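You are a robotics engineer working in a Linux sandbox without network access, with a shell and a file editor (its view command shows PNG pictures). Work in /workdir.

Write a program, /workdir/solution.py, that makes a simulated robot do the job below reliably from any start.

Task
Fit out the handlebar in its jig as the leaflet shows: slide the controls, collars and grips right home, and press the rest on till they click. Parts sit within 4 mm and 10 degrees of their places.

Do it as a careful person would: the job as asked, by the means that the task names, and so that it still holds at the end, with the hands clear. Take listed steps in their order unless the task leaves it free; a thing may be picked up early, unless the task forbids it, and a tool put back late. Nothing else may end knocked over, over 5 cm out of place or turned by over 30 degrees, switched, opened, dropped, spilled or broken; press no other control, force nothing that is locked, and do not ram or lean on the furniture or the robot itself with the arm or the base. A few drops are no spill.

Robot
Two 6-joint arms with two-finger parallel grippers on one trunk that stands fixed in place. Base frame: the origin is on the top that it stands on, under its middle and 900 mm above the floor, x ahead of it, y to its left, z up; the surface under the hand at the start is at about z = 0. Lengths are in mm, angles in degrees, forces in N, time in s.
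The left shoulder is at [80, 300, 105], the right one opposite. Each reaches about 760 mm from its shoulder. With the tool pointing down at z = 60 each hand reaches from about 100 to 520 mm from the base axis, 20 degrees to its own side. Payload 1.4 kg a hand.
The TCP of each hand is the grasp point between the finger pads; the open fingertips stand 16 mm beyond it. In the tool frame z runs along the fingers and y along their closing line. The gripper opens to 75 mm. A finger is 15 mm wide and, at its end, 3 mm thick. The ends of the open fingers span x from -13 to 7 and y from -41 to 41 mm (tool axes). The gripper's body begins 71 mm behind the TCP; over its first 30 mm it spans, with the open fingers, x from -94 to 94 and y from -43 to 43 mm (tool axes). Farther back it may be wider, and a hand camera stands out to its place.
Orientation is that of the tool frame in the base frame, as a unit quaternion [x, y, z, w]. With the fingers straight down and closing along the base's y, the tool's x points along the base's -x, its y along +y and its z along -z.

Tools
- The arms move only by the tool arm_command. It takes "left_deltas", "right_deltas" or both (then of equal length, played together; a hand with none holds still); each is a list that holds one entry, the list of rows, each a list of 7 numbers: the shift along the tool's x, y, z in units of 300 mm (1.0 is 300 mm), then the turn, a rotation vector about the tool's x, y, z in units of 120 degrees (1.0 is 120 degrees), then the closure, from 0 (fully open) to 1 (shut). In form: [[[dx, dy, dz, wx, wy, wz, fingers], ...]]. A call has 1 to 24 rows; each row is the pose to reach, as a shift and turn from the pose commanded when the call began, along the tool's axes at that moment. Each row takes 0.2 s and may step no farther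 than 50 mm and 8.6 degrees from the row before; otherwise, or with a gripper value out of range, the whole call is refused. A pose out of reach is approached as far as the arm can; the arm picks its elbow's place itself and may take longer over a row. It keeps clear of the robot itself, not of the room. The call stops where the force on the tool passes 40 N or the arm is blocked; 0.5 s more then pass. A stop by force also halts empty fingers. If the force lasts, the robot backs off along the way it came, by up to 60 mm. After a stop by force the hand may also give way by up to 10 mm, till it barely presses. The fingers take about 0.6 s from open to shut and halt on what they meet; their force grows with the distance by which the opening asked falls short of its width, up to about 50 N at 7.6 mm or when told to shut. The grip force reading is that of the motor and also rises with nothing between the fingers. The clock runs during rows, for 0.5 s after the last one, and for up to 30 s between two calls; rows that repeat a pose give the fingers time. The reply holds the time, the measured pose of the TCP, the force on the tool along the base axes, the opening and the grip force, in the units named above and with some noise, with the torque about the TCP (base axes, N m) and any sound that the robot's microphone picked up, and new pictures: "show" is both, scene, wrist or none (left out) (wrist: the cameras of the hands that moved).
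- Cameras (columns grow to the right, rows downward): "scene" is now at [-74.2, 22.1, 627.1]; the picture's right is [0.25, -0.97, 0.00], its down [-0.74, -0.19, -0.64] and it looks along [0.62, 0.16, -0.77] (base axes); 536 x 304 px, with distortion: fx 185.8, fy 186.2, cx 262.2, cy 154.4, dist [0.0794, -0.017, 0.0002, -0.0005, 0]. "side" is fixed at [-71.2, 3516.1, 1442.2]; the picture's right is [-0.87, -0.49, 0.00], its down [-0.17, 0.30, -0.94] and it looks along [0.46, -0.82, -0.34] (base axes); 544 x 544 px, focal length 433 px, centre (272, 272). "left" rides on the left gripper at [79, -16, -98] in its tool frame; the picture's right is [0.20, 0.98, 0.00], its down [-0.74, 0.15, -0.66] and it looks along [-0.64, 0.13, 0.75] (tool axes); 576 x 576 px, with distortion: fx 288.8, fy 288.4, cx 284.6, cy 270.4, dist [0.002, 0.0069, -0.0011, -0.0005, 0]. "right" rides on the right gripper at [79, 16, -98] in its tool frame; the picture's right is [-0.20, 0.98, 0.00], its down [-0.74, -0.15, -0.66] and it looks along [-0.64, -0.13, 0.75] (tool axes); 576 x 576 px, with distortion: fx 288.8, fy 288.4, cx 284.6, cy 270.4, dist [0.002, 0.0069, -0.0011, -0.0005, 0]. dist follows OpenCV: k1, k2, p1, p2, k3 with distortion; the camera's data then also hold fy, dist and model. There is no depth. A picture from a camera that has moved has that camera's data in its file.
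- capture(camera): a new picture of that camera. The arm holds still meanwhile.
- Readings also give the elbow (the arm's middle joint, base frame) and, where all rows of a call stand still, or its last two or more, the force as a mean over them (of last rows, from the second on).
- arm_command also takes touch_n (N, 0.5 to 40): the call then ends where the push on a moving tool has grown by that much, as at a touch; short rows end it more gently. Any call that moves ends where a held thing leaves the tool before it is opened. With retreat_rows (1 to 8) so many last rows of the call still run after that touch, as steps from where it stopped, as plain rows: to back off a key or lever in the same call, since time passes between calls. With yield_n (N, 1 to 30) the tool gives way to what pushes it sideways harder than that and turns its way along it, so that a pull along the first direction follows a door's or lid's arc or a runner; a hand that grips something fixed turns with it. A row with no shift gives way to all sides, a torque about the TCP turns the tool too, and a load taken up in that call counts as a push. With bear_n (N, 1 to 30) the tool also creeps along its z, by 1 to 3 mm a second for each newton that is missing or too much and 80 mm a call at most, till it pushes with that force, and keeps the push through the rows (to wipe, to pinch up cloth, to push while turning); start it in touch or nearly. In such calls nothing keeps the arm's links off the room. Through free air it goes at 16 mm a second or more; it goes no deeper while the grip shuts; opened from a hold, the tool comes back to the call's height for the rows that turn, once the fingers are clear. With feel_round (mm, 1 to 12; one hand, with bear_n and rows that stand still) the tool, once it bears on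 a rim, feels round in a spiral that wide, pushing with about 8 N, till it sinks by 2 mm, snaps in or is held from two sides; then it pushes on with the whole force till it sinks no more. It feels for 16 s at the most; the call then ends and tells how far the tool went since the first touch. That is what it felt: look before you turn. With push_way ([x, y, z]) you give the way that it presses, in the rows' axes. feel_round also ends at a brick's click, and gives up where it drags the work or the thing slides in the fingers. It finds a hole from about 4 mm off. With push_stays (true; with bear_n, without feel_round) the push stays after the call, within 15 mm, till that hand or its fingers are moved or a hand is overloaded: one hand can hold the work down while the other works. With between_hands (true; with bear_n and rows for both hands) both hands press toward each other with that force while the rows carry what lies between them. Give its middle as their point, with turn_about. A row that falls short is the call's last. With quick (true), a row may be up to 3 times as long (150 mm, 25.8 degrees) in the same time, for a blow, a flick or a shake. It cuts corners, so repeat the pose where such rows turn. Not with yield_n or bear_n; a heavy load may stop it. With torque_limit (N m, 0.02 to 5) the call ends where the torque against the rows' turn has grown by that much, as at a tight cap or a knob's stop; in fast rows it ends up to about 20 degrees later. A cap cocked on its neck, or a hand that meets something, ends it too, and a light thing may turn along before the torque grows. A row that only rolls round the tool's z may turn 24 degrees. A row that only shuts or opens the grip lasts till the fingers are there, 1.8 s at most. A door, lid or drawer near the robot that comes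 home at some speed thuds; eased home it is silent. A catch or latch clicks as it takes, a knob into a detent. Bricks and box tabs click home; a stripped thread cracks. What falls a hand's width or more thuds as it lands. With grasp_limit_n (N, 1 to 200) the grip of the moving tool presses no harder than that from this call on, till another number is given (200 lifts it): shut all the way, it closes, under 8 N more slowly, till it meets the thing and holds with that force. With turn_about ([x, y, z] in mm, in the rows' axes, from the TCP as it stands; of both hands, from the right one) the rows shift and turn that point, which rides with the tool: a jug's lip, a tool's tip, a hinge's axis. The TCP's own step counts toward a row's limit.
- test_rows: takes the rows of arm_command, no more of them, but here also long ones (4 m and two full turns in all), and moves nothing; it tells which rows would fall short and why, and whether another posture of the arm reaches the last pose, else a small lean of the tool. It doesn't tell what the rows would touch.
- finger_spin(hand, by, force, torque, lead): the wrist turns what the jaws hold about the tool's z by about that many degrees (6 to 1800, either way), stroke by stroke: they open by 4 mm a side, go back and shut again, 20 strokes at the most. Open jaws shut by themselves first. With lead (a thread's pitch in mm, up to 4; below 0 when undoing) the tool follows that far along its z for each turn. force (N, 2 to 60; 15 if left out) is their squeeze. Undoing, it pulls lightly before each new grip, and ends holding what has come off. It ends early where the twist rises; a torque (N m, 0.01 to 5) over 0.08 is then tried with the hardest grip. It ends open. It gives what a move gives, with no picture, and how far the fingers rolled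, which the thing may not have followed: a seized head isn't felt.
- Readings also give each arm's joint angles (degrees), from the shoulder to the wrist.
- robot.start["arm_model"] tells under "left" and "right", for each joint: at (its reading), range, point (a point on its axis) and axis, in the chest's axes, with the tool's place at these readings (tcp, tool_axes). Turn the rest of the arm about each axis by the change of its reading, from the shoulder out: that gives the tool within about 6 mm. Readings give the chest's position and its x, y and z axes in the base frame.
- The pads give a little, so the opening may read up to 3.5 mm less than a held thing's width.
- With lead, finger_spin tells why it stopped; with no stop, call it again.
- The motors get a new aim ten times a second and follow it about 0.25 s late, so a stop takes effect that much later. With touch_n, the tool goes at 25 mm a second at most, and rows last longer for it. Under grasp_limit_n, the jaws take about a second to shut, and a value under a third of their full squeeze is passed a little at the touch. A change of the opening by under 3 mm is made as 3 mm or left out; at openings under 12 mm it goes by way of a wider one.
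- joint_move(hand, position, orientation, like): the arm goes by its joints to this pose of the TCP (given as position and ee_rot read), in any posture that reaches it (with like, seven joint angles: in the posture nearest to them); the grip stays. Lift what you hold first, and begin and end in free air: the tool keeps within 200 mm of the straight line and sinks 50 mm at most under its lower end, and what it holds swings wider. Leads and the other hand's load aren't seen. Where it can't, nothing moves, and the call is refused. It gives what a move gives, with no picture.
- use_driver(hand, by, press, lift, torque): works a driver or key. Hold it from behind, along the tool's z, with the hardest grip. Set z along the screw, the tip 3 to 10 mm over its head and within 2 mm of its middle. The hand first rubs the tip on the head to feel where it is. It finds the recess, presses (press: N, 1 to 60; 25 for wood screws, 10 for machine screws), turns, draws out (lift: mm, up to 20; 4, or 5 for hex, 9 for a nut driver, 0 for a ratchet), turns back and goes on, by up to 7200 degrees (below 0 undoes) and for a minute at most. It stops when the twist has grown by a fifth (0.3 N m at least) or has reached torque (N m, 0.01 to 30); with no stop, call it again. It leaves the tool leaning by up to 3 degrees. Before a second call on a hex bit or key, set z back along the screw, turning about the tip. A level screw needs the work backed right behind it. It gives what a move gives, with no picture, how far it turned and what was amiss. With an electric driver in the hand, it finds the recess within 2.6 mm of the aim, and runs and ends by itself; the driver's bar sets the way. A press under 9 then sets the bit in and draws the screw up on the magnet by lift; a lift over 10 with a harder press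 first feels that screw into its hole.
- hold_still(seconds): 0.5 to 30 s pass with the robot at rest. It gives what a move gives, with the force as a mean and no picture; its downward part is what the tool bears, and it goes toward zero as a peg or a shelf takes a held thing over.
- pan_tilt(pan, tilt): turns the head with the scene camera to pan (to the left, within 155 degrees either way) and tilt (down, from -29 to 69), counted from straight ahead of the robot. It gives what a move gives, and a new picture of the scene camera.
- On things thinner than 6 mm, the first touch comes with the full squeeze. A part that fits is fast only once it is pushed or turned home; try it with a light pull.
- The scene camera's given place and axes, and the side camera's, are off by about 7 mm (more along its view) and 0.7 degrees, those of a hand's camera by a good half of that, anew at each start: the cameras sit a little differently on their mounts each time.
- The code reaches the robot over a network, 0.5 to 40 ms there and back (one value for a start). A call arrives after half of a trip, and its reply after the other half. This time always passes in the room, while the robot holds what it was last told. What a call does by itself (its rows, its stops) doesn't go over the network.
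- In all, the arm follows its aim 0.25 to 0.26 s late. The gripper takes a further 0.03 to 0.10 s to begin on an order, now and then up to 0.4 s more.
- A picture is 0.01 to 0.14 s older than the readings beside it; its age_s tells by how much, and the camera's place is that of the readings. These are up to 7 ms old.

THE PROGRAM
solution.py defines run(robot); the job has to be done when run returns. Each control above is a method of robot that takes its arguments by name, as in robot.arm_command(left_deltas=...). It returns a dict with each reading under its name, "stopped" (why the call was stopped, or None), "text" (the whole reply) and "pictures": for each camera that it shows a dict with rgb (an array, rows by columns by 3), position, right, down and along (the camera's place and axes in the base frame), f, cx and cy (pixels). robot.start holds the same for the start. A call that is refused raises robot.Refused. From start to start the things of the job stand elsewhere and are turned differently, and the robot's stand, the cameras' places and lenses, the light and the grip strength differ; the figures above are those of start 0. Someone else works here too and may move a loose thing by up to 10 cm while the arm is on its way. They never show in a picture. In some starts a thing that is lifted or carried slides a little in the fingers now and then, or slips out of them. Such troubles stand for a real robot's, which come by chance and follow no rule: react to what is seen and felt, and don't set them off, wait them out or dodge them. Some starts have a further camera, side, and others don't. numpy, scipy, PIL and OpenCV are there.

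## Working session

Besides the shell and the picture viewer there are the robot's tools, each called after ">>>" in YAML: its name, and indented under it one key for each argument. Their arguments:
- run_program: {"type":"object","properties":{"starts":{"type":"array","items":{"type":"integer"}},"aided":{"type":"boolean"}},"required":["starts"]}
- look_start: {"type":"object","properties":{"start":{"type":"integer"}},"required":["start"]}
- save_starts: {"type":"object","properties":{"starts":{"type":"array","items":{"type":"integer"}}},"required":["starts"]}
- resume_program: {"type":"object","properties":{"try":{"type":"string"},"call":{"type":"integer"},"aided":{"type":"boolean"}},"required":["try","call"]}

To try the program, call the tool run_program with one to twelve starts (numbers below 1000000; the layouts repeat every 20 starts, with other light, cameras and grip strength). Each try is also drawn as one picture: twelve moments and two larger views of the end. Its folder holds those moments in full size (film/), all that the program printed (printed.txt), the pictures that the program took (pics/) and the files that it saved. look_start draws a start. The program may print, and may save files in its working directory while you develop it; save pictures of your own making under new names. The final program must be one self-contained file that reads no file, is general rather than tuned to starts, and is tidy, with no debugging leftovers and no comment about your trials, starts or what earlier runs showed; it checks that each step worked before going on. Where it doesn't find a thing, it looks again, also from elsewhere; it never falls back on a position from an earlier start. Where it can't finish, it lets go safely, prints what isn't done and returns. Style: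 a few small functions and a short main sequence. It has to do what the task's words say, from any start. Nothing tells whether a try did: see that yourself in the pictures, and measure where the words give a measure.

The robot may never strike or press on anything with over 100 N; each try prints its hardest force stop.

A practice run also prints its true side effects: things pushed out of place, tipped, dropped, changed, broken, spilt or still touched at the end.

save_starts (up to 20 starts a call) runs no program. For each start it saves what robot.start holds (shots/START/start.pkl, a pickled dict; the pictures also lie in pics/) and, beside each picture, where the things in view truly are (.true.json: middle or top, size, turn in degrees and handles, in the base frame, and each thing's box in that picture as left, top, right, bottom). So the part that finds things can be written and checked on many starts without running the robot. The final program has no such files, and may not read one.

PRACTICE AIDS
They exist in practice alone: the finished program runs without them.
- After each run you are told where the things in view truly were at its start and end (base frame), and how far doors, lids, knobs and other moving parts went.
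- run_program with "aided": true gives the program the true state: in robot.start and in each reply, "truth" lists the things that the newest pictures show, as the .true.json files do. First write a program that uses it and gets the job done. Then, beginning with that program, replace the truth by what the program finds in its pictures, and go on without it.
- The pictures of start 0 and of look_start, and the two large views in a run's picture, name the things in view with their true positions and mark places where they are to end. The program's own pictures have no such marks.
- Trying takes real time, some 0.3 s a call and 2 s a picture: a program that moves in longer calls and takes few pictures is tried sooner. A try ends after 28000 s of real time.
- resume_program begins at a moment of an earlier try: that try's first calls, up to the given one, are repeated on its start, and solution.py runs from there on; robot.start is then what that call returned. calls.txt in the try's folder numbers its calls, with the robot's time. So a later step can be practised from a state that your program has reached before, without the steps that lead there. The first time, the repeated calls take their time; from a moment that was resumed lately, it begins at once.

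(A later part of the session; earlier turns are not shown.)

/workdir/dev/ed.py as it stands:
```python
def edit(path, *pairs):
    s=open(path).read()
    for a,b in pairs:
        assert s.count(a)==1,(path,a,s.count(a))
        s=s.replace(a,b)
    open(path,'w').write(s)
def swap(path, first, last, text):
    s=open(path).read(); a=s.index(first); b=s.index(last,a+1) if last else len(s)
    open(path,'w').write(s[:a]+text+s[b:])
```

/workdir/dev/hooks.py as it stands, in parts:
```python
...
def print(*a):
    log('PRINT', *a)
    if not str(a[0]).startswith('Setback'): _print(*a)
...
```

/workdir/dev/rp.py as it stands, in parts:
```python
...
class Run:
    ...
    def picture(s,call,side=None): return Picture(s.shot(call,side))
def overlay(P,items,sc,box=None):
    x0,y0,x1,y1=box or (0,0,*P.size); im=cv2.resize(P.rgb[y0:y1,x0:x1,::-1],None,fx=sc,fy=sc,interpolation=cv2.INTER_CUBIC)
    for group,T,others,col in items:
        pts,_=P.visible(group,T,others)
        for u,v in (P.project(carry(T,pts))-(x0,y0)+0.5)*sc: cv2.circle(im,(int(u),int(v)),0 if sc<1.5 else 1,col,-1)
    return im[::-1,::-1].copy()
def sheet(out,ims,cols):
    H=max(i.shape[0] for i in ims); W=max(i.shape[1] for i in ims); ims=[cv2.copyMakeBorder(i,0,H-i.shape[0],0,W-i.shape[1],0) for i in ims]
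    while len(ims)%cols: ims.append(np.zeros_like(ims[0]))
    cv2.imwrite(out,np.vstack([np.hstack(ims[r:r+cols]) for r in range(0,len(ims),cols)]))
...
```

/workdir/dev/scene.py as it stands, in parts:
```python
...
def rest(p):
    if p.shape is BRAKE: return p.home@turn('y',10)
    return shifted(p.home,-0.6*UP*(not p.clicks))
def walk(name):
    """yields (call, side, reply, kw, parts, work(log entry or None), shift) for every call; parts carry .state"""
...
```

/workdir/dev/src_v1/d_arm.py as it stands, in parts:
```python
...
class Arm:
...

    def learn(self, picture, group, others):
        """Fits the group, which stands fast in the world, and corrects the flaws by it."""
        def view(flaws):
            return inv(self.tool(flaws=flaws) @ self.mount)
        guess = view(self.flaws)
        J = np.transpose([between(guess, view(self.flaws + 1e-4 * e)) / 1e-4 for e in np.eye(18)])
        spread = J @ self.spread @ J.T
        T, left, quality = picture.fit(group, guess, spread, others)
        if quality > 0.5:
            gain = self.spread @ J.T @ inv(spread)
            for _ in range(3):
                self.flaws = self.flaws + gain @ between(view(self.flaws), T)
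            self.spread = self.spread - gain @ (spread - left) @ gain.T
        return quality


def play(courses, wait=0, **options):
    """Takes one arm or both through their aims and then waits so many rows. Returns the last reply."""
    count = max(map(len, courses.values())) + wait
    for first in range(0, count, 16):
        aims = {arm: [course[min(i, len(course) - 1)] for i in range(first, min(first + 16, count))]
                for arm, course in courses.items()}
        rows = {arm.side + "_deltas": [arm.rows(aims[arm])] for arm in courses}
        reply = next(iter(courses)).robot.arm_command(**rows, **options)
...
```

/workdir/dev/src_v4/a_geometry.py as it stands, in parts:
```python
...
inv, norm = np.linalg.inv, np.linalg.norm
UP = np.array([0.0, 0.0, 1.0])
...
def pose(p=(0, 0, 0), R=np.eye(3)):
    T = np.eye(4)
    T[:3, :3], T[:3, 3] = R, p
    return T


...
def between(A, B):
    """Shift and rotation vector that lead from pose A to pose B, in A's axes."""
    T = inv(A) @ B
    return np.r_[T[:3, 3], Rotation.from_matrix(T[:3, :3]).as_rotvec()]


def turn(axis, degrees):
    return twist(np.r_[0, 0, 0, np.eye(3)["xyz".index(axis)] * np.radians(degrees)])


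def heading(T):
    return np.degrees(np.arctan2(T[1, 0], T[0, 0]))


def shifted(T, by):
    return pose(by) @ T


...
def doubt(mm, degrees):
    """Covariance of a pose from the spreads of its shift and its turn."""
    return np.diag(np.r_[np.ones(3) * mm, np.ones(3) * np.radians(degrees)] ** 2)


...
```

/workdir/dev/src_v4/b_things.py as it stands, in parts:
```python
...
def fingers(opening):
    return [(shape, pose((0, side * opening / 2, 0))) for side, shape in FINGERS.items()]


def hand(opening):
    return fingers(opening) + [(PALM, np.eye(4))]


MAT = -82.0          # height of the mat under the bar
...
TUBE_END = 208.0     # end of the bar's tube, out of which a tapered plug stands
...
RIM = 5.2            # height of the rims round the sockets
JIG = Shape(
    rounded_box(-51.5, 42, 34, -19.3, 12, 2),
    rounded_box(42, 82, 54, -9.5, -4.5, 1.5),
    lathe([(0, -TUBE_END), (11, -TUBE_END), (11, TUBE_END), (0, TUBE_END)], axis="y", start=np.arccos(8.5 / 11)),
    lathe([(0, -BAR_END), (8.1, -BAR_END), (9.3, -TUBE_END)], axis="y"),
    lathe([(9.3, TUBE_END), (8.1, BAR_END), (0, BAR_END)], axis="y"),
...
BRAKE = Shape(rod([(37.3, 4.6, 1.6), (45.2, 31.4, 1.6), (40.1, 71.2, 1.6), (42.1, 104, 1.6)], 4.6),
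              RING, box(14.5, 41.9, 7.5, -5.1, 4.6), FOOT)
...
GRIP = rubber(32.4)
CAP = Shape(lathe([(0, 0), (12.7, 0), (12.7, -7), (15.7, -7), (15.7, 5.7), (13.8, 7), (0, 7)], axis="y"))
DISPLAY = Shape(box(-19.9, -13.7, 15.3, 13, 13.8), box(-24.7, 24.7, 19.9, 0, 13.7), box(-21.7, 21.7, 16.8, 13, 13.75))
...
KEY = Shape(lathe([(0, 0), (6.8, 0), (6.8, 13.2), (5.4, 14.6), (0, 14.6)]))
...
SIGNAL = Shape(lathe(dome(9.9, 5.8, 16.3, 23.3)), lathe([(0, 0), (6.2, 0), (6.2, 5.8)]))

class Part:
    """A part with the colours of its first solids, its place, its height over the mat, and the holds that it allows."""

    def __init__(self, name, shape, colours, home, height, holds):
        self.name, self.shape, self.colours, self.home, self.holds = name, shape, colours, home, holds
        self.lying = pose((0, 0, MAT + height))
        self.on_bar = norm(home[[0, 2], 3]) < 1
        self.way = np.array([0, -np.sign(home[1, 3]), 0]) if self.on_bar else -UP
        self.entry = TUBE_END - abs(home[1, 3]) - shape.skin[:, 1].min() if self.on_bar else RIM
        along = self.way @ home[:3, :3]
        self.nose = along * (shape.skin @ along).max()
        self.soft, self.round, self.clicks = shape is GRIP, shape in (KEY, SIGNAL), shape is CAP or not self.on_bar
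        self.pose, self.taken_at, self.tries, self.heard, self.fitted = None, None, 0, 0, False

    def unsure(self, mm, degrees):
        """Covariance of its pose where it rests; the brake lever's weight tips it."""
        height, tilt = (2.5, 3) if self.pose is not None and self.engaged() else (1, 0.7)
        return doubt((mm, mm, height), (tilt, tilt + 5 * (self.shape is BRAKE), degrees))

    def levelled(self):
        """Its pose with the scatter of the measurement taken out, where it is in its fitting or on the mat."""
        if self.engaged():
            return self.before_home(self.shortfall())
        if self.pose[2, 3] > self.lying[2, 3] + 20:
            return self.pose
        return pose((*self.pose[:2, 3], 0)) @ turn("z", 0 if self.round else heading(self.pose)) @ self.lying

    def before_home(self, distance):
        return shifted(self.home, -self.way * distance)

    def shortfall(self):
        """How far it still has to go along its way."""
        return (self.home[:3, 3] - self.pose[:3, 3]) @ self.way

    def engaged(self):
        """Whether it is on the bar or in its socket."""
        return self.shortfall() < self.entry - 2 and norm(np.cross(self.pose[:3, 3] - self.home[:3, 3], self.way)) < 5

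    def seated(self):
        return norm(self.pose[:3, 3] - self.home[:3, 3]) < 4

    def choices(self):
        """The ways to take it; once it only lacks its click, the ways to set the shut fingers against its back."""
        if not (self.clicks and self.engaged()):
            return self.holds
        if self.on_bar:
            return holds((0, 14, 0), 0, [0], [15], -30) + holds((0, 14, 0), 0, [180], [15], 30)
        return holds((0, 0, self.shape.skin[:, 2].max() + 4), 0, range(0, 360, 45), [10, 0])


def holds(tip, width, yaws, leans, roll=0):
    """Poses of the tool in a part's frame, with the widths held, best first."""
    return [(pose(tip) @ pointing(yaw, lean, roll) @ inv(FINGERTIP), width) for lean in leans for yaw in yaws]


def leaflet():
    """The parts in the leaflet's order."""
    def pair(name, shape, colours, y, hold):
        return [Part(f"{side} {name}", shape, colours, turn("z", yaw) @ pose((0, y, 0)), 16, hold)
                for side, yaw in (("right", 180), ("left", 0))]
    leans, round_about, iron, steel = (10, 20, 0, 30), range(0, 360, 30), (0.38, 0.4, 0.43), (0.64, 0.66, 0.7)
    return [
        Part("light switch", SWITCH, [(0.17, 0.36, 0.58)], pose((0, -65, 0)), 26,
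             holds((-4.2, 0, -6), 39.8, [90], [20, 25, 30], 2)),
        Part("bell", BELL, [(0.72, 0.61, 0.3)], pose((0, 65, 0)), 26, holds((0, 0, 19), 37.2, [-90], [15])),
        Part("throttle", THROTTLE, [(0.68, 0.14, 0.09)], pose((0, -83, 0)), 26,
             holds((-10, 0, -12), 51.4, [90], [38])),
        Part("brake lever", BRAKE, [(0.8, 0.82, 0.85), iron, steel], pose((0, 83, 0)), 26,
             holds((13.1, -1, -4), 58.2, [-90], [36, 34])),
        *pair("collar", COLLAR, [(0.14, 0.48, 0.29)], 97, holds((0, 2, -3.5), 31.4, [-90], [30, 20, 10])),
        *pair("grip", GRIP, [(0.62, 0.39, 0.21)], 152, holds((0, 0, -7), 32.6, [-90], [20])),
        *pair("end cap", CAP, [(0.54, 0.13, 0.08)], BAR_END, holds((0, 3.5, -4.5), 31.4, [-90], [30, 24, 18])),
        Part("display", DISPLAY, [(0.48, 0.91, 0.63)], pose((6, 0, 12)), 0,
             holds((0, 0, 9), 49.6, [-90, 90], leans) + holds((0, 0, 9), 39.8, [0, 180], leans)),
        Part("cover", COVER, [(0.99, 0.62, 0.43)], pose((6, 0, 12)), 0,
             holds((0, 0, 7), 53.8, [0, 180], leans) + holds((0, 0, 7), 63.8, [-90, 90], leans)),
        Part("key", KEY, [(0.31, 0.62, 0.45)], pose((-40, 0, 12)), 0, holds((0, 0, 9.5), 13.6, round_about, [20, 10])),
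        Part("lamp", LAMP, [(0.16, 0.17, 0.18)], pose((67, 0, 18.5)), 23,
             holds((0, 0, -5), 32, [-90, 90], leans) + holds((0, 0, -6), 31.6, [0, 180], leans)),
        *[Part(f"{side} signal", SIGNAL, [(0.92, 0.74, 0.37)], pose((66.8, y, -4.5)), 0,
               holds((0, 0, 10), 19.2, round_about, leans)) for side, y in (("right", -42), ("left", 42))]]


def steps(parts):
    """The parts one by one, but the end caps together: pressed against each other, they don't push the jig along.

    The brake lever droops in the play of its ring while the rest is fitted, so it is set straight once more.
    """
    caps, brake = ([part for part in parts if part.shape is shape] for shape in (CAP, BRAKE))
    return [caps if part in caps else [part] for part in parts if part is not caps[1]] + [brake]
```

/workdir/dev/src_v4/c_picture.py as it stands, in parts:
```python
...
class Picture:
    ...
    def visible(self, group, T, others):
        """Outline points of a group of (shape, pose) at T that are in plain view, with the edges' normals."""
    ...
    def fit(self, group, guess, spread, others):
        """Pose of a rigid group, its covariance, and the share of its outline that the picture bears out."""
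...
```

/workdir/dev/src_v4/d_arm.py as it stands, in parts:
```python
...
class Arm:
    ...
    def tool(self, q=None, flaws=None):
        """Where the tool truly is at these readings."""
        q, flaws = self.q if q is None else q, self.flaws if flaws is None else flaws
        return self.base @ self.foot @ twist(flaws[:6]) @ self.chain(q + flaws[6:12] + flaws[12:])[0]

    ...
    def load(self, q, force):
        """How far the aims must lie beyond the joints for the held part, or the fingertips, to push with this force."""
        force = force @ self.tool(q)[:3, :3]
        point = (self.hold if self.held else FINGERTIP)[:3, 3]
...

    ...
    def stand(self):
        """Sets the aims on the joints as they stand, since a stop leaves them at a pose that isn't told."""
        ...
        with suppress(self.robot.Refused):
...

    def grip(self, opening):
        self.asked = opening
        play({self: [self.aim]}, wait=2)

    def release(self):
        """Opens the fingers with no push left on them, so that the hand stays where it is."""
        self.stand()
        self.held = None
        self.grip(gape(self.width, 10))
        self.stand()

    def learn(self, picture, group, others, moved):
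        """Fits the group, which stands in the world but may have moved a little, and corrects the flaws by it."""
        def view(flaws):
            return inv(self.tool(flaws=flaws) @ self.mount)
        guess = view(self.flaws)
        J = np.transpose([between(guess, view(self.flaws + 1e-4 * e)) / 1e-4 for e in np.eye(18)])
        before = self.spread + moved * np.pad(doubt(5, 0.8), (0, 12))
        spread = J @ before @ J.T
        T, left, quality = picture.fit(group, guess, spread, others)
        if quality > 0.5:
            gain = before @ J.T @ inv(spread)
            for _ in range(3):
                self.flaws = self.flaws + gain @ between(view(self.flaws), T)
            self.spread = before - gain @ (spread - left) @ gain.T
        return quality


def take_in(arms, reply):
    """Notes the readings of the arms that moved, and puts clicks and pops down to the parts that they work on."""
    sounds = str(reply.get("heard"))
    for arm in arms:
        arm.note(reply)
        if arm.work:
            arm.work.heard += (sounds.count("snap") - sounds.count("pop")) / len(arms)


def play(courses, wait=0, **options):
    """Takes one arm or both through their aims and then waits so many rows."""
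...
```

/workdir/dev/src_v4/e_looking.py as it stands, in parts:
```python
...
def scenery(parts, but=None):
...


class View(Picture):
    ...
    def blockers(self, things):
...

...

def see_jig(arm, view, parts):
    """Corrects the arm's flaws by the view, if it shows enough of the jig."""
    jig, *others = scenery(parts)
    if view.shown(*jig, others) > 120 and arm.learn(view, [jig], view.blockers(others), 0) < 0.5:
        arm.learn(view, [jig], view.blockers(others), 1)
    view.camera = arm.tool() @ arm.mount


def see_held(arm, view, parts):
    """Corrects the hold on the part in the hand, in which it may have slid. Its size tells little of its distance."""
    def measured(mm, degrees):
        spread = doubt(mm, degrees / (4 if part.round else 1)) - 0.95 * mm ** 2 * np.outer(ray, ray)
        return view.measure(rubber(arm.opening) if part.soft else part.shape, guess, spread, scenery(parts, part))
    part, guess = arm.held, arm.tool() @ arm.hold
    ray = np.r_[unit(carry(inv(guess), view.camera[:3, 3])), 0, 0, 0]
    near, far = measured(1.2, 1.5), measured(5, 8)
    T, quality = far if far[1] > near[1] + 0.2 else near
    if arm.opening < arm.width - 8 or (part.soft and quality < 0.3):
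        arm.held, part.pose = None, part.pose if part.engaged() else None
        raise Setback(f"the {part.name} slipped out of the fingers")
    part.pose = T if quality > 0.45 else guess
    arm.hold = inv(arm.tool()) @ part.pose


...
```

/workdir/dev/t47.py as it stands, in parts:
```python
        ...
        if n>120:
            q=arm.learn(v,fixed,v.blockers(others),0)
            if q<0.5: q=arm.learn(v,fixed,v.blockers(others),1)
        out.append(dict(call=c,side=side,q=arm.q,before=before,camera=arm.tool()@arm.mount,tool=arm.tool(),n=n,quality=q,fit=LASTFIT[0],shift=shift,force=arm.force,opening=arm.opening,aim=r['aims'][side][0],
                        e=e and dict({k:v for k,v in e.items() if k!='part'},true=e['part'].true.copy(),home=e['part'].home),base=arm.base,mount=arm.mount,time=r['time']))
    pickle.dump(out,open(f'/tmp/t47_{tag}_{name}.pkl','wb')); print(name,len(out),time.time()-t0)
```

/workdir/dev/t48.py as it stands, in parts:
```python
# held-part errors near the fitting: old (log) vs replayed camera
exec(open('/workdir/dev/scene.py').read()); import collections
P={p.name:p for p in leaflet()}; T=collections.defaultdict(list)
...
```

```bash
cd /workdir; for s in 32 34 39 40 44 45 46 48 49 51; do echo -n "$s: "; grep -E "PLAN|PRINT Set|snap|pop" runs/017_start$s/log.txt | sed -n '/PLAN right end cap/,/PLAN display/p' | sed -E 's/PLAN (.*) (left|right) t .*lean ([0-9]+) yaw \[[^]]*\] (.*)/\1 \3 w\4/; s/TEXT arm_c //; s/PRINT Setback: //; s/end cap/cap/; s/ F \[[^,]*, ([^,]*),[^]]*\] \[[^,]*, ([^,]*),.*/ \1 \2/; s/heard: //' | cut -c1-60 | tr '\n' ';' | cut -c1-520; echo; done
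```

```text
32: [301] right cap 30 w31.4;[325] left cap 18 w31.4;[347] snap 12.2 -15.2;[348] snap 19.3 -18.8;[361] display 20 w49.6;

34: [286] right cap 30 w31.4;[330] there is no room to take the left cap.;[345] there is no room to take the left cap.;[360] left cap 18 w31.4;[377] snap, snap 17.4 -18.8;[390] display 20 w49.6;

39: [351] right cap 30 w31.4;[363] the hand met something on its way.;[367] the hand met something on its way.;[383] left cap 18 w31.4;[402] snap, snap 19.8 -20.0;[415] display 20 w49.6;

40: [276] right cap 30 w31.4;[300] left cap 18 w31.4;[316] snap 14.6 -17.4;[319] snap | stopped in row 5 (left hand): the arm was block;[334] display 30 w49.6;

44: [257] right cap 30 w31.4;[267] the hand was stopped.;[283] left cap 18 w31.4;[302] snap, snap 19.5 -19.2;[315] display 20 w49.6;

45: [280] right cap 30 w31.4;[296] left cap 18 w31.4;[323] snap, snap | stopped in row 5 (left hand): the arm was;[338] display 20 w49.6;

46: [260] right cap 30 w31.4;[276] left cap 18 w31.4;[296] snap 23.8 -24.2;[297] snap | stopped in row 5 (left hand): the arm was block;[312] display 20 w49.6;

48: [295] right cap 30 w31.4;[332] left cap 18 w31.4;[349] snap 17.0 -20.2;[351] snap | stopped in row 5 (left hand): the arm was block;[366] display 20 w49.6;

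49: [329] right cap 30 w31.4;[351] left cap 18 w31.4;[369] snap 17.7 -17.1;[370] snap 25.2 -22.8;[383] display 30 w49.6;

51: [275] right cap 30 w31.4;[285] the hand met something on its way.;[301] left cap 18 w31.4;[319] snap 24.7 -25.3;[320] snap | stopped in row 5 (left hand): the arm was block;[335] display 20 w49.6;
```

```bash
cd /workdir; export OMP_NUM_THREADS=1; cat dev/t43.py; python dev/t43.py 017 | cut -c1-330; for s in 34 40 48 49; do grep -E "(held|seen) brake" runs/017_start$s/log.txt | tail -4 | sed 's/  */ /g; s/brake lever//' | cut -c1-150; echo; done
```

```text
# brake tilt history
import pickle,sys,glob,itertools
for d in sorted(glob.glob(f'/workdir/runs/{sys.argv[1]}_start*/rec.pkl')):
    rec=pickle.load(open(d,'rb'))['rec']; S=[]
    for i,(n,k,r) in enumerate(rec):
        t=[x for x in r.get('truth') or [] if 'brake' in x['name']]
        if t and k.get('show') and t[0]['centre'][2]>80 and t[0]['centre'][1]<208: S.append((i+1,r['time'],t[0]['tilt'],t[0]['centre'],t[0]['foot_top_z']))
    print(d[-10:-8],' '.join('%d:%d°x%d'%(g[0][0],k,len(g)) for k,g in ((k,list(g)) for k,g in itertools.groupby(S,key=lambda s:s[2])))[:260], S[-1][3:] if S else '')
32 152:1°x2 159:10°x21 209:9°x5 229:10°x111 547:11°x1 549:10°x9 572:11°x1 574:10°x8 598:11°x1 600:10°x3 610:11°x1 612:10°x2 618:11°x1 620:10°x5 638:11°x1 640:10°x9 663:11°x1 665:10°x7 688:11°x1 690:10°x4 702:11°x1 704:10°x1 706:11°x5 721:10°x1 723:11°x1 727:10°x1 ([268.0, 204.0, 85.0], [58.0, 112.0])
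34 143:1°x2 150:9°x26 219:10°x141 640:1°x1 645:10°x1 ([265.0, 201.0, 86.0], [60.0, 113.0])
39 135:1°x2 142:8°x9 162:9°x20 217:10°x163 716:2°x1 721:10°x4 733:0°x1 738:8°x4 749:1°x1 754:10°x5 768:1°x1 773:8°x6 789:1°x1 794:9°x3 804:8°x1 806:2°x1 811:8°x1 ([267.0, 201.0, 87.0], [61.0, 113.0])
40 131:1°x1 136:10°x23 190:9°x4 208:10°x82 443:9°x1 445:10°x51 600:1°x1 605:10°x1 ([266.0, 202.0, 86.0], [60.0, 113.0])
44 133:1°x1 138:8°x9 159:9°x16 202:10°x112 561:11°x1 563:10°x2 569:11°x1 571:10°x4 583:11°x1 585:10°x3 593:11°x1 595:10°x6 610:11°x1 612:10°x7 632:11°x1 634:10°x2 640:11°x1 642:10°x2 648:11°x1 650:10°x15 ([267.0, 200.0, 86.0], [60.0, 113.0])
45 131:1°x1 136:9°x27 207:10°x231 ([267.0, 200.0, 86.0], [60.0, 113.0])
46 144:1°x2 151:9°x26 217:10°x51 357:14°x1 366:11°x1 376:14°x3 ([267.0, 201.0, 84.0], [54.0, 113.0])
47  
48 141:1°x1 143:2°x1 148:9°x40 258:10°x64 451:9°x1 459:10°x45 599:11°x1 601:10°x21 663:1°x1 668:10°x1 ([266.0, 201.0, 86.0], [59.0, 113.0])
49 175:1°x1 177:2°x1 182:9°x29 260:10°x132 655:1°x1 660:10°x1 ([267.0, 201.0, 86.0], [60.0, 113.0])
50 156:2°x2 163:9°x24 230:10°x173 ([260.0, 191.0, 86.0], [60.0, 113.0])
51 138:1°x1 143:10°x165 ([266.0, 201.0, 86.0], [60.0, 113.0])
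[633] seen  q 51 rel [ 0.6 -1.6 1.9 -3.3 12.3 -3.7] tcp [ 2. 10. 41.7] f [-2.4 1.1 -1.9] op 73.9 true-est [-1.4 4.3 -4.5] yaw -91.0 tilt 10
[638] held  q 74 61 rel [ 0. -1.1 1.1 -1.2 11.1 -1. ] tcp [13. 6.9 9.5] f [0.6 2.7 3.4] op 58.5 true-est [-1.9 2. -3.7] yaw -90.0 tilt 10
[640] held  q 49 51 rel [-0.9 -2.4 2.4 -0.4 -1.8 -3.4] tcp [13.3 7.7 8.8] f [-1. 2.8 -0.9] op 58.3 true-est [-2.5 4.6 -0.3] yaw -89.0 tilt 1
[645] seen  q 73 rel [ 0.7 0.8 1.6 -2.8 10. -2. ] tcp [ 6. 12.5 49.6] f [-1.5 -0.8 -1.9] op 68.4 true-est [-2.9 0.8 -4.2] yaw -90.0 tilt 10

[591] seen  q 53 rel [-0.2 1.8 2.2 -3.6 8.6 -0.5] tcp [ 8.2 2.7 43.8] f [-2. 0.7 -1.5] op 74.1 true-est [ 0.3 -0.7 -4.9] yaw -90.0 tilt 10
[598] held  q 68 42 rel [-1.4 2. 1.5 -2.4 11.4 -1.8] tcp [14. 7.6 10.9] f [0.4 3. 4.4] op 58.9 true-est [ 1.4 -0.5 -4. ] yaw -89.0 tilt 10
[600] held  q 43 46 rel [-2.5 0.8 1.8 -0.1 -0.1 -1. ] tcp [14. 7.6 10.9] f [1. 4.4 1.8] op 58.2 true-est [ 0.2 1. -1.9] yaw -87.0 tilt 1
[605] seen  q 72 rel [-0.1 1.2 1.2 -2.3 9.3 -0.7] tcp [ 2.9 15.5 47.8] f [-1.4 -0.7 -2.3] op 68.3 true-est [-0.8 0.8 -3.8] yaw -89.0 tilt 10

[659] seen  q 76 rel [ 1.2 -0.1 1.8 -1.7 10.6 -1.4] tcp [13. 7.7 10.6] f [-1.8 -0.5 -1.3] op 74.1 true-est [-1.2 1.2 -4.4] yaw -90.0 tilt 10
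[661] held  q 77 71 rel [ 0.8 -0.2 2. -1.5 10.8 -1.1] tcp [13.3 8. 10.5] f [-2.1 -0.7 0.2] op 58.9 true-est [-0.7 1.3 -3.6] yaw -90.0 tilt 10
[663] held  q 41 39 rel [-0.5 -1.8 1.7 -0.6 -0. -0.4] tcp [13.3 8. 10.5] f [-0.1 4.2 -0.6] op 58.9 true-est [-0.6 2.4 -0.8] yaw -88.0 tilt 1
[668] seen  q 49 rel [ 0.7 2. 2.3 -3.6 9.9 -0.3] tcp [ 4.1 11.1 49.1] f [ 1.2 -1.6 -0.3] op 68.8 true-est [-1.5 -0.9 -4.9] yaw -89.0 tilt 10

[648] seen  q j55 51 rel [-1.2 -3.4 -1.8 -1.5 9.6 -2.4] tcp [ 9.9 4. 42.7] f [-2.8 0.4 -1.1] op 74.2 true-est [2.9 4. 0.2] yaw -91.0 tilt 10
[653] held  q 51 54 rel [-0.4 -3.5 -1.3 -5.2 9.5 -3. ] tcp [11.7 6.6 11.2] f [0.1 2.9 3.8] op 58.0 true-est [-0.1 6. -1.4] yaw -89.0 tilt 10
[655] held  q 53 31 rel [ 1. -4.6 1.5 -4. 0.1 -1.3] tcp [11.5 6.3 10.8] f [-0.2 5.3 -2.1] op 58.0 true-est [-2.4 6. 0.4] yaw -88.0 tilt 1
[660] seen  q 56 rel [-0. -2.6 -0.8 -1.6 9.1 -1. ] tcp [ 5.7 13.7 49.8] f [-1.2 -0.4 -1.4] op 68.0 true-est [-0. 3.6 -1.8] yaw -90.0 tilt 10
```

```bash
cd /workdir; export OMP_NUM_THREADS=1 OPENBLAS_NUM_THREADS=1; python - <<'E'
exec(open('/workdir/dev/ed.py').read())
edit('src/b_things.py',
 ('(12.7, -7), (15.7, -7), (15.7, 5.7), (13.8, 7), (0, 7)]','(12.7, -7), (15.9, -7), (15.9, 5), (14, 7), (0, 7)]'),
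 ('holds((0, 0, 9.5), 13.6, round_about, [20, 10])','holds((0, 0, 10), 13.6, round_about, [10, 15, 20])'))
swap('src/b_things.py','class Part:','def holds(','''class Part:
    """A part with the colours of its first solids, its place, its height over the mat, and the holds that it allows."""

    def __init__(self, name, shape, colours, home, height, holds):
        self.name, self.shape, self.colours, self.home, self.holds = name, shape, colours, home, holds
        self.lying = pose((0, 0, MAT + height))
        self.on_bar = norm(home[[0, 2], 3]) < 1
        self.way = np.array([0, -np.sign(home[1, 3]), 0]) if self.on_bar else -UP
        self.entry = TUBE_END - abs(home[1, 3]) - shape.skin[:, 1].min() if self.on_bar else RIM
        along = self.way @ home[:3, :3]
        self.nose = along * (shape.skin @ along).max()
        self.soft, self.round, self.clicks = shape is GRIP, shape in (KEY, SIGNAL), shape is CAP or not self.on_bar
        self.pose, self.taken_at, self.tries, self.heard, self.caught, self.fitted = None, None, 0, 0, False, False

    def unsure(self, mm, degrees):
        """Covariance of its pose where it rests; the brake lever's weight tips it."""
        if self.engaged():
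            return doubt(1 + 1.5 * abs(self.way), (3, 3 + 5 * (self.shape is BRAKE), 3))
        return doubt((mm, mm, 1), (0.7, 0.7 + 5 * (self.shape is BRAKE), degrees))

    def levelled(self):
        """Its pose with the scatter of the measurement taken out, where it is in its fitting or on the mat."""
        if self.engaged():
            return self.before_home(1 if self.clicks else self.shortfall())
        if self.pose[2, 3] > self.lying[2, 3] + 20:
            return self.pose
        return pose((*self.pose[:2, 3], 0)) @ turn("z", 0 if self.round else heading(self.pose)) @ self.lying

    def before_home(self, distance):
        return shifted(self.home, -self.way * distance)

    def at_rest(self):
        """Its pose once it is fitted: a ring hangs in its play, and the brake lever droops."""
        return shifted(self.home, UP * (0.6 - 1.2 * self.on_bar)) @ turn("y", 10 * (self.shape is BRAKE))

    def shortfall(self):
        """How far it still has to go along its way."""
        return (self.home[:3, 3] - self.pose[:3, 3]) @ self.way

    def engaged(self):
        """Whether the bar or its socket has caught it, and it is still there."""
        if not self.caught or self.pose is None:
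            return False
        return self.shortfall() < self.entry + 3 and norm(np.cross(self.pose[:3, 3] - self.home[:3, 3], self.way)) < 7

    def seated(self):
        return norm(self.pose[:3, 3] - self.home[:3, 3]) < 4

    def choices(self):
        """The ways to take it; once it only lacks its click, the ways to set the shut fingers before its back."""
        if not (self.clicks and self.engaged()):
            return self.holds
        if self.on_bar:
            return holds((0, 14, 0), 0, [0], [15], -30) + holds((0, 14, 0), 0, [180], [15], 30)
        return holds((0, 0, self.shape.skin[:, 2].max() + 5), 0, range(0, 360, 45), [0, 5, 10])


''')
swap('src/b_things.py','def steps(parts):',None,'''def steps(parts):
    """The parts one by one, but the end caps together: pressed against each other, they don't push the jig along."""
    caps = [part for part in parts if part.shape is CAP]
    return [caps if part in caps else [part] for part in parts if part is not caps[1]]
''')
swap('src/d_arm.py','    def grip(self, opening):','    def release','''    def grip(self, opening, newtons=200):
        """Sets the fingers. The robot may end the call as they let go; the opening then tells how things stand."""
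        self.asked = opening
        with suppress(Setback):
            play({self: [self.aim]}, wait=2 if newtons > 50 else 9, grasp_limit_n=newtons)

''')
swap('src/d_arm.py','    def learn(','def take_in','''    def learn(self, picture, group, others):
        """Corrects the flaws by a fit of the group, which stands in the world but may have been nudged."""
        def view(flaws):
            return inv(self.tool(flaws=flaws) @ self.mount)
        guess, fits = view(self.flaws), []
        J = np.transpose([between(guess, view(self.flaws + 1e-4 * e)) / 1e-4 for e in np.eye(18)])
        for nudged in (0, 1):
            before = self.spread + nudged * np.pad(doubt((5, 5, 2), (0.3, 0.3, 0.8)), (0, 12))
            T, left, quality = picture.fit(group, guess, J @ before @ J.T, others)
            fits.append((quality - 0.07 * nudged, T, left, before))
            if quality > 0.65:
                break
        quality, T, left, before = max(fits, key=lambda fit: fit[0])
        if quality > 0.45:
            spread = J @ before @ J.T
            gain = before @ J.T @ inv(spread)
            for _ in range(3):
                self.flaws = self.flaws + gain @ between(view(self.flaws), T)
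            self.spread = before - gain @ (spread - left) @ gain.T
        return quality


''')
swap('src/e_looking.py','def see_jig','def see_held','''def see_jig(arm, view, parts):
    """Corrects the arm's flaws by the view, if it shows enough of the jig and the parts that are fitted."""
    fixed = scenery([part for part in parts if part.fitted])
    loose = view.blockers(scenery([part for part in parts if not part.fitted])[1:])
    if len(view.visible(fixed, inv(view.camera), loose)[0]) > 120:
        arm.learn(view, fixed, loose)
    view.camera = arm.tool() @ arm.mount


''')
edit('src/e_looking.py',('- 0.95 * mm ** 2','- 0.9 * mm ** 2'))
E
python - <<'E'
import re
s=open('/workdir/dev/t47.py').read()
s=s.replace("""            q=arm.learn(v,fixed,v.blockers(others),0)
            if q<0.5: q=arm.learn(v,fixed,v.blockers(others),1)""","""            q=arm.learn(v,fixed,v.blockers(others))""").replace("base=arm.base,","base=arm.base,flaws=arm.flaws.copy(),")
open('/workdir/dev/t47.py','w').write(s)
s=open('/workdir/dev/scene.py').read()
s=s.replace("""    if p.shape is BRAKE: return p.home@turn('y',10)
    return shifted(p.home,-0.6*UP*(not p.clicks))""","    return p.at_rest()")
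open('/workdir/dev/scene.py','w').write(s)
E
./mk.sh; (python dev/t47.py new all 017_start32 017_start34 017_start39 017_start40 017_start44 > /tmp/a.txt 2>&1 &) ; python dev/t47.py new all 017_start45 017_start48 017_start49 017_start50 017_start51; sleep 20; cat /tmp/a.txt; python dev/t48.py new | cut -c1-17,72-
```

```text
017_start45 251 53.27576160430908
017_start48 234 39.7407660484314
017_start49 234 44.41551923751831
017_start50 249 47.991535902023315
017_start51 222 35.96792221069336
017_start32 255 47.75157380104065
017_start34 228 38.29899764060974
017_start39 242 48.567786693573
017_start40 217 39.207600831985474
017_start44 240 39.32224655151367
light switch  10  | new -0.5  1.2 -0.6 sd  0.4  0.8  0.5 in  0.2  0.3  0.3 q 59 n 219
bell          10  | new -0.4 -0.8 -0.9 sd  0.4  0.4  0.6 in  0.2  0.4  0.1 q 58 n 286
throttle      10  | new -0.8  0.2  0.0 sd  0.5  0.5  0.3 in  0.2  0.3  0.3 q 46 n 269
brake lever   10  | new -0.2  0.2  1.1 sd  0.6  0.6  0.6 in  0.3  0.4  0.4 q 54 n 271
right collar  10  | new  0.3 -0.4  0.4 sd  1.0  1.2  0.5 in  0.2  0.4  0.2 q 62 n 280
left collar   10  | new -1.6  0.9  0.4 sd  1.3  1.5  0.5 in  0.4  0.4  0.4 q 44 n 242
right grip    10  | new  0.4 -0.4 -0.1 sd  0.9  0.5  0.5 in  0.2  0.3  0.3 q 61 n 216
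left grip     10  | new -0.6  0.7  0.5 sd  0.2  0.6  0.5 in  0.3  0.8  0.5 q 48 n 258
right end cap 10  | new -0.2 -0.9  0.4 sd  0.6  1.7  1.1 in  0.3  0.5  0.3 q 54 n 246
left end cap  9 o| new -0.3  1.6 -0.6 sd  0.5  2.4  1.0 in  0.2  0.4  0.2 q 45 n 290
display       9 o| new  0.2  0.5 -0.1 sd  0.3  0.8  0.4 in  0.2  0.3  0.2 q 50 n 737
cover         9 o| new -0.5  0.0  0.8 sd  0.4  0.3  0.3 in  0.1  0.1  0.1 q 56 n 806
key           9 o| new -1.3  0.1  0.8 sd  1.0  0.2  0.6 in  0.2  0.2  0.2 q 64 n 907
lamp          8 o| new  0.7  1.0  0.2 sd  0.2  0.9  0.6 in  0.3  0.3  0.3 q 72 n 935
right signal  8 o| new -0.0 -0.9  0.4 sd  0.5  0.4  0.6 in  0.3  0.3  0.3 q 64 n 835
left signal   8 o| new -0.3 -0.9  1.0 sd  1.1  1.8  0.7 in  1.0  1.6  0.6 q 67 n 950
```

```bash
cd /workdir; export OMP_NUM_THREADS=1 OPENBLAS_NUM_THREADS=1; cat > dev/t56.py <<'E'
# t56.py tag part nth starts... : draws the replayed jig fit at the nth look near the fitting
exec(open('/workdir/dev/scene.py').read()); ims=[]
for s in sys.argv[4:]:
    name=f'017_start{s}'; O_=[o for o in pickle.load(open(f'/tmp/t47_{sys.argv[1]}_{name}.pkl','rb')) if o['e'] and o['e']['tag']=='held' and o['e']['name']==sys.argv[2] and o['e']['rel'][2]>-10]
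    for o in O_[:5]: print(s,o['call'],'q%.2f'%o['quality'],o['n'],'moved',o['camera'][:3,3]-o['before'][:3,3],'cam',o['camera'][:3,3],'old d',o['e']['d'],'shift',o['shift'])
    o=O_[int(sys.argv[3])]
    for c,side,r,k,parts,e,shift,R in walk(name):
        if c==o['call']:
            P=R.picture(c); eye=inv(o['camera']); fixed=[(JIG,np.eye(4))]+[(p.shape,p.pose) for p in parts if p.state=='fit']
            others=[(p.shape,eye@p.pose) for p in parts if p.state!='fit']+[(sh,inv(o['mount'])@T) for sh,T in hand(o['opening'])]
            ims.append(overlay(P,[(fixed,eye,others,(0,255,255))],2,(130,170,440,420))); break
sheet('dev/o2.png',ims,2)
E
python dev/t56.py new "left collar" 1 44 49 34 40
```

```text
44 177 q0.58 351 moved [1.6 0.1 0.2] cam [-13.6 348.4  77.4] old d [-3.4  0.1 -0.7] shift [-0. -0.  0.]
44 179 q0.53 354 moved [ 0.2 -0.3 -0.5] cam [-17.3 335.5  75.6] old d [-3.2 -0.6  0.4] shift [-0. -0.  0.]
44 181 q0.59 403 moved [ 0.9 -0.4 -0.2] cam [-15.1 319.4  73.3] old d [-3.1  0.2 -0.4] shift [-0. -0.  0.]
44 183 q0.63 565 moved [1.  1.  0.4] cam [-15.2 265.6  73.6] old d [-1.9  0.3 -0.5] shift [-0. -0.  0.]
44 185 q0.66 664 moved [0.6 1.  0.2] cam [-16.2 214.6  75.8] old d [-0.7 -0.5 -0.4] shift [-0. -0.  0.]
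49 227 q0.44 333 moved [0. 0. 0.] cam [ -7.7 347.9  75.7] old d [-3.7 -0.2  0.1] shift [-0. -0.  0.]
49 229 q0.44 367 moved [0. 0. 0.] cam [-11.2 332.8  75.5] old d [-3.8 -0.8 -0.2] shift [-0. -0.  0.]
49 231 q0.45 355 moved [-0.5  1.8  0.4] cam [ -9.4 335.1  75.5] old d [-3.8 -0.8  0.2] shift [-0. -0.  0.]
49 233 q0.49 397 moved [-0.1  0.2 -0.1] cam [-11.8 320.3  72.2] old d [-3.2 -0.3 -0.1] shift [-0. -0.  0.]
49 235 q0.57 568 moved [-0.8  3.2  1.8] cam [-11.7 267.   72.8] old d [-2.6  0.3 -0.6] shift [-0. -0.  0.]
34 190 q0.70 296 moved [ 3.2 -0.1  0.1] cam [ -8.1 332.5  90. ] old d [-3.2 -0.3 -0.5] shift [-1.3  0.   0. ]
34 192 q0.67 300 moved [ 0.6 -0.7 -0.3] cam [-12.5 320.3  90.3] old d [-3.  -0.7  0.3] shift [-1.3  0.   0. ]
34 194 q0.68 436 moved [ 0.9 -0.4 -0.1] cam [-12.2 304.3  87.1] old d [-2.3 -0.5 -0.1] shift [-1.3  0.   0. ]
34 196 q0.64 636 moved [0.3 0.4 0.2] cam [-12.4 249.9  85.9] old d [-0.9 -0.8  0.2] shift [-0.  0.  0.]
34 198 q0.65 718 moved [-0.2  0.2 -0.7] cam [-12.7 199.3  88.9] old d [-0.  -0.6 -0.5] shift [0. 0. 0.]
40 178 q0.65 273 moved [ 0.2 -0.  -0.2] cam [-15.8 361.1  54.4] old d [-0.6  0.5 -0.3] shift [ 0. -0.  0.]
40 180 q0.61 274 moved [ 0.1 -0.3 -0.2] cam [-15.7 347.7  54.5] old d [-0.8  0.3 -0.1] shift [ 0. -0.  0.]
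40 182 q0.58 276 moved [ 0.1 -0.4  0.1] cam [-17.  348.1  53.7] old d [-0.2 -0.3  0.6] shift [ 0. -0.  0.]
40 184 q0.62 316 moved [ 1.5 -0.  -0.4] cam [-16.8 332.6  50.9] old d [-1.2  0.9  0.5] shift [ 0. -0.  0.]
40 186 q0.57 341 moved [ 0.4  0.6 -1. ] cam [-17.4 314.   51.8] old d [-0.8  0.3  1.6] shift [-0. -0.  0.]
```

View /workdir/dev/o2.png

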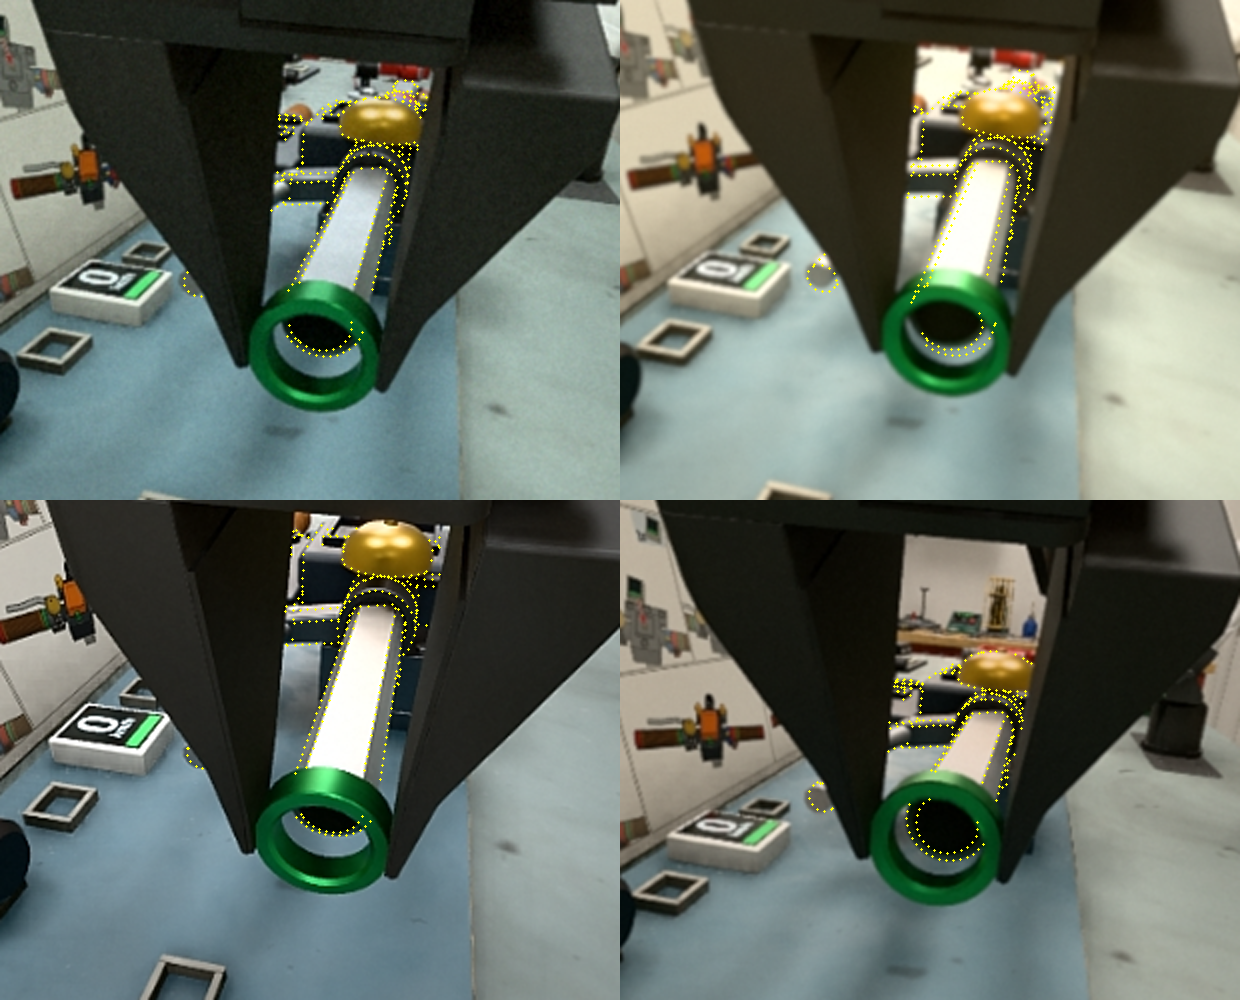

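```bash
cd /workdir; export OMP_NUM_THREADS=1 OPENBLAS_NUM_THREADS=1; cat > dev/t57.py <<'E'
exec(open('/workdir/dev/scene.py').read())
for s in (32,34,39,40,44,45,48,49,51):
    name=f'017_start{s}'; out=[]
    for tag in sys.argv[2:]:
        O_=[o for o in pickle.load(open(f'/tmp/t47_{tag}_{name}.pkl','rb')) if o['e'] and o['e']['name']==sys.argv[1]][:7]
        out.append(' '.join('%s%d:%.1f'%(o['e']['tag'][0],o['quality']*100,(o['camera'][:3,3]-o['before'][:3,3])[1]) for o in O_)+' cam %.1f'%O_[-1]['camera'][1,3])
    print(s,' | '.join(out))
E
python dev/t57.py "left end cap" all new
```

```text
32 s74:-0.8 s0:0.0 s0:0.0 s0:0.0 h66:0.1 h54:0.3 h57:-0.7 cam 336.9 | s71:-0.9 s0:0.0 s0:0.0 s0:0.0 h64:0.0 h57:-1.1 h52:-0.9 cam 335.8
34 s61:0.5 s0:0.0 h58:-0.0 h46:0.0 h50:0.0 h60:-0.2 s65:-0.6 cam 328.6 | s63:-5.3 s0:0.0 h76:-0.3 h53:0.1 h51:0.1 h49:4.8 s64:0.2 cam 327.0
39 s76:-0.3 s0:0.0 h77:-0.0 h56:-0.2 h59:-0.4 h53:0.2 h54:-0.2 cam 320.1 | s73:-0.4 s0:0.0 h73:0.0 h53:-0.2 h53:-0.4 h51:0.2 h51:-0.2 cam 320.1
40 s75:-0.7 s0:0.0 h80:-0.2 h63:-0.0 h62:-0.5 h56:-0.1 s63:-0.8 cam 327.8 | s73:-0.7 s0:0.0 h77:-0.1 h61:-0.2 h59:-0.5 h52:-0.2 s61:-0.5 cam 327.9
44 s72:-0.8 s0:0.0 h58:-0.3 h57:1.2 h54:-0.2 h53:-0.0 h53:-0.3 cam 325.1 | s68:-1.0 s0:0.0 h56:0.7 h57:1.9 h53:-0.7 h51:0.1 h51:-0.9 cam 325.7
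45 s77:0.4 s0:0.0 s0:0.0 h78:0.1 h50:-0.2 h61:-0.5 h56:-0.3 cam 334.1 | s70:0.2 s0:0.0 s0:0.0 h75:0.2 h48:-0.4 h55:-0.6 h54:-0.4 cam 333.8
48 s80:0.1 s0:0.0 h78:-0.1 h63:0.5 h62:-0.2 h58:-0.0 s65:-1.1 cam 331.8 | s79:0.1 s0:0.0 h78:-0.1 h60:0.5 h59:-0.2 h52:-0.2 s60:-1.2 cam 331.4
49 s60:0.4 s0:0.0 h60:0.3 h47:0.0 h48:0.0 h53:0.0 h51:0.4 cam 328.1 | s53:-1.4 s0:0.0 h59:0.7 h43:0.0 h45:0.1 h46:0.0 h46:0.6 cam 328.1
51 s70:0.2 s0:0.0 h72:0.8 h54:0.0 h57:-0.4 h57:0.2 s60:-0.7 cam 323.8 | s66:-0.3 s0:0.0 h70:0.6 h52:-0.1 h51:-0.5 h49:0.1 s57:-1.3 cam 324.1
```

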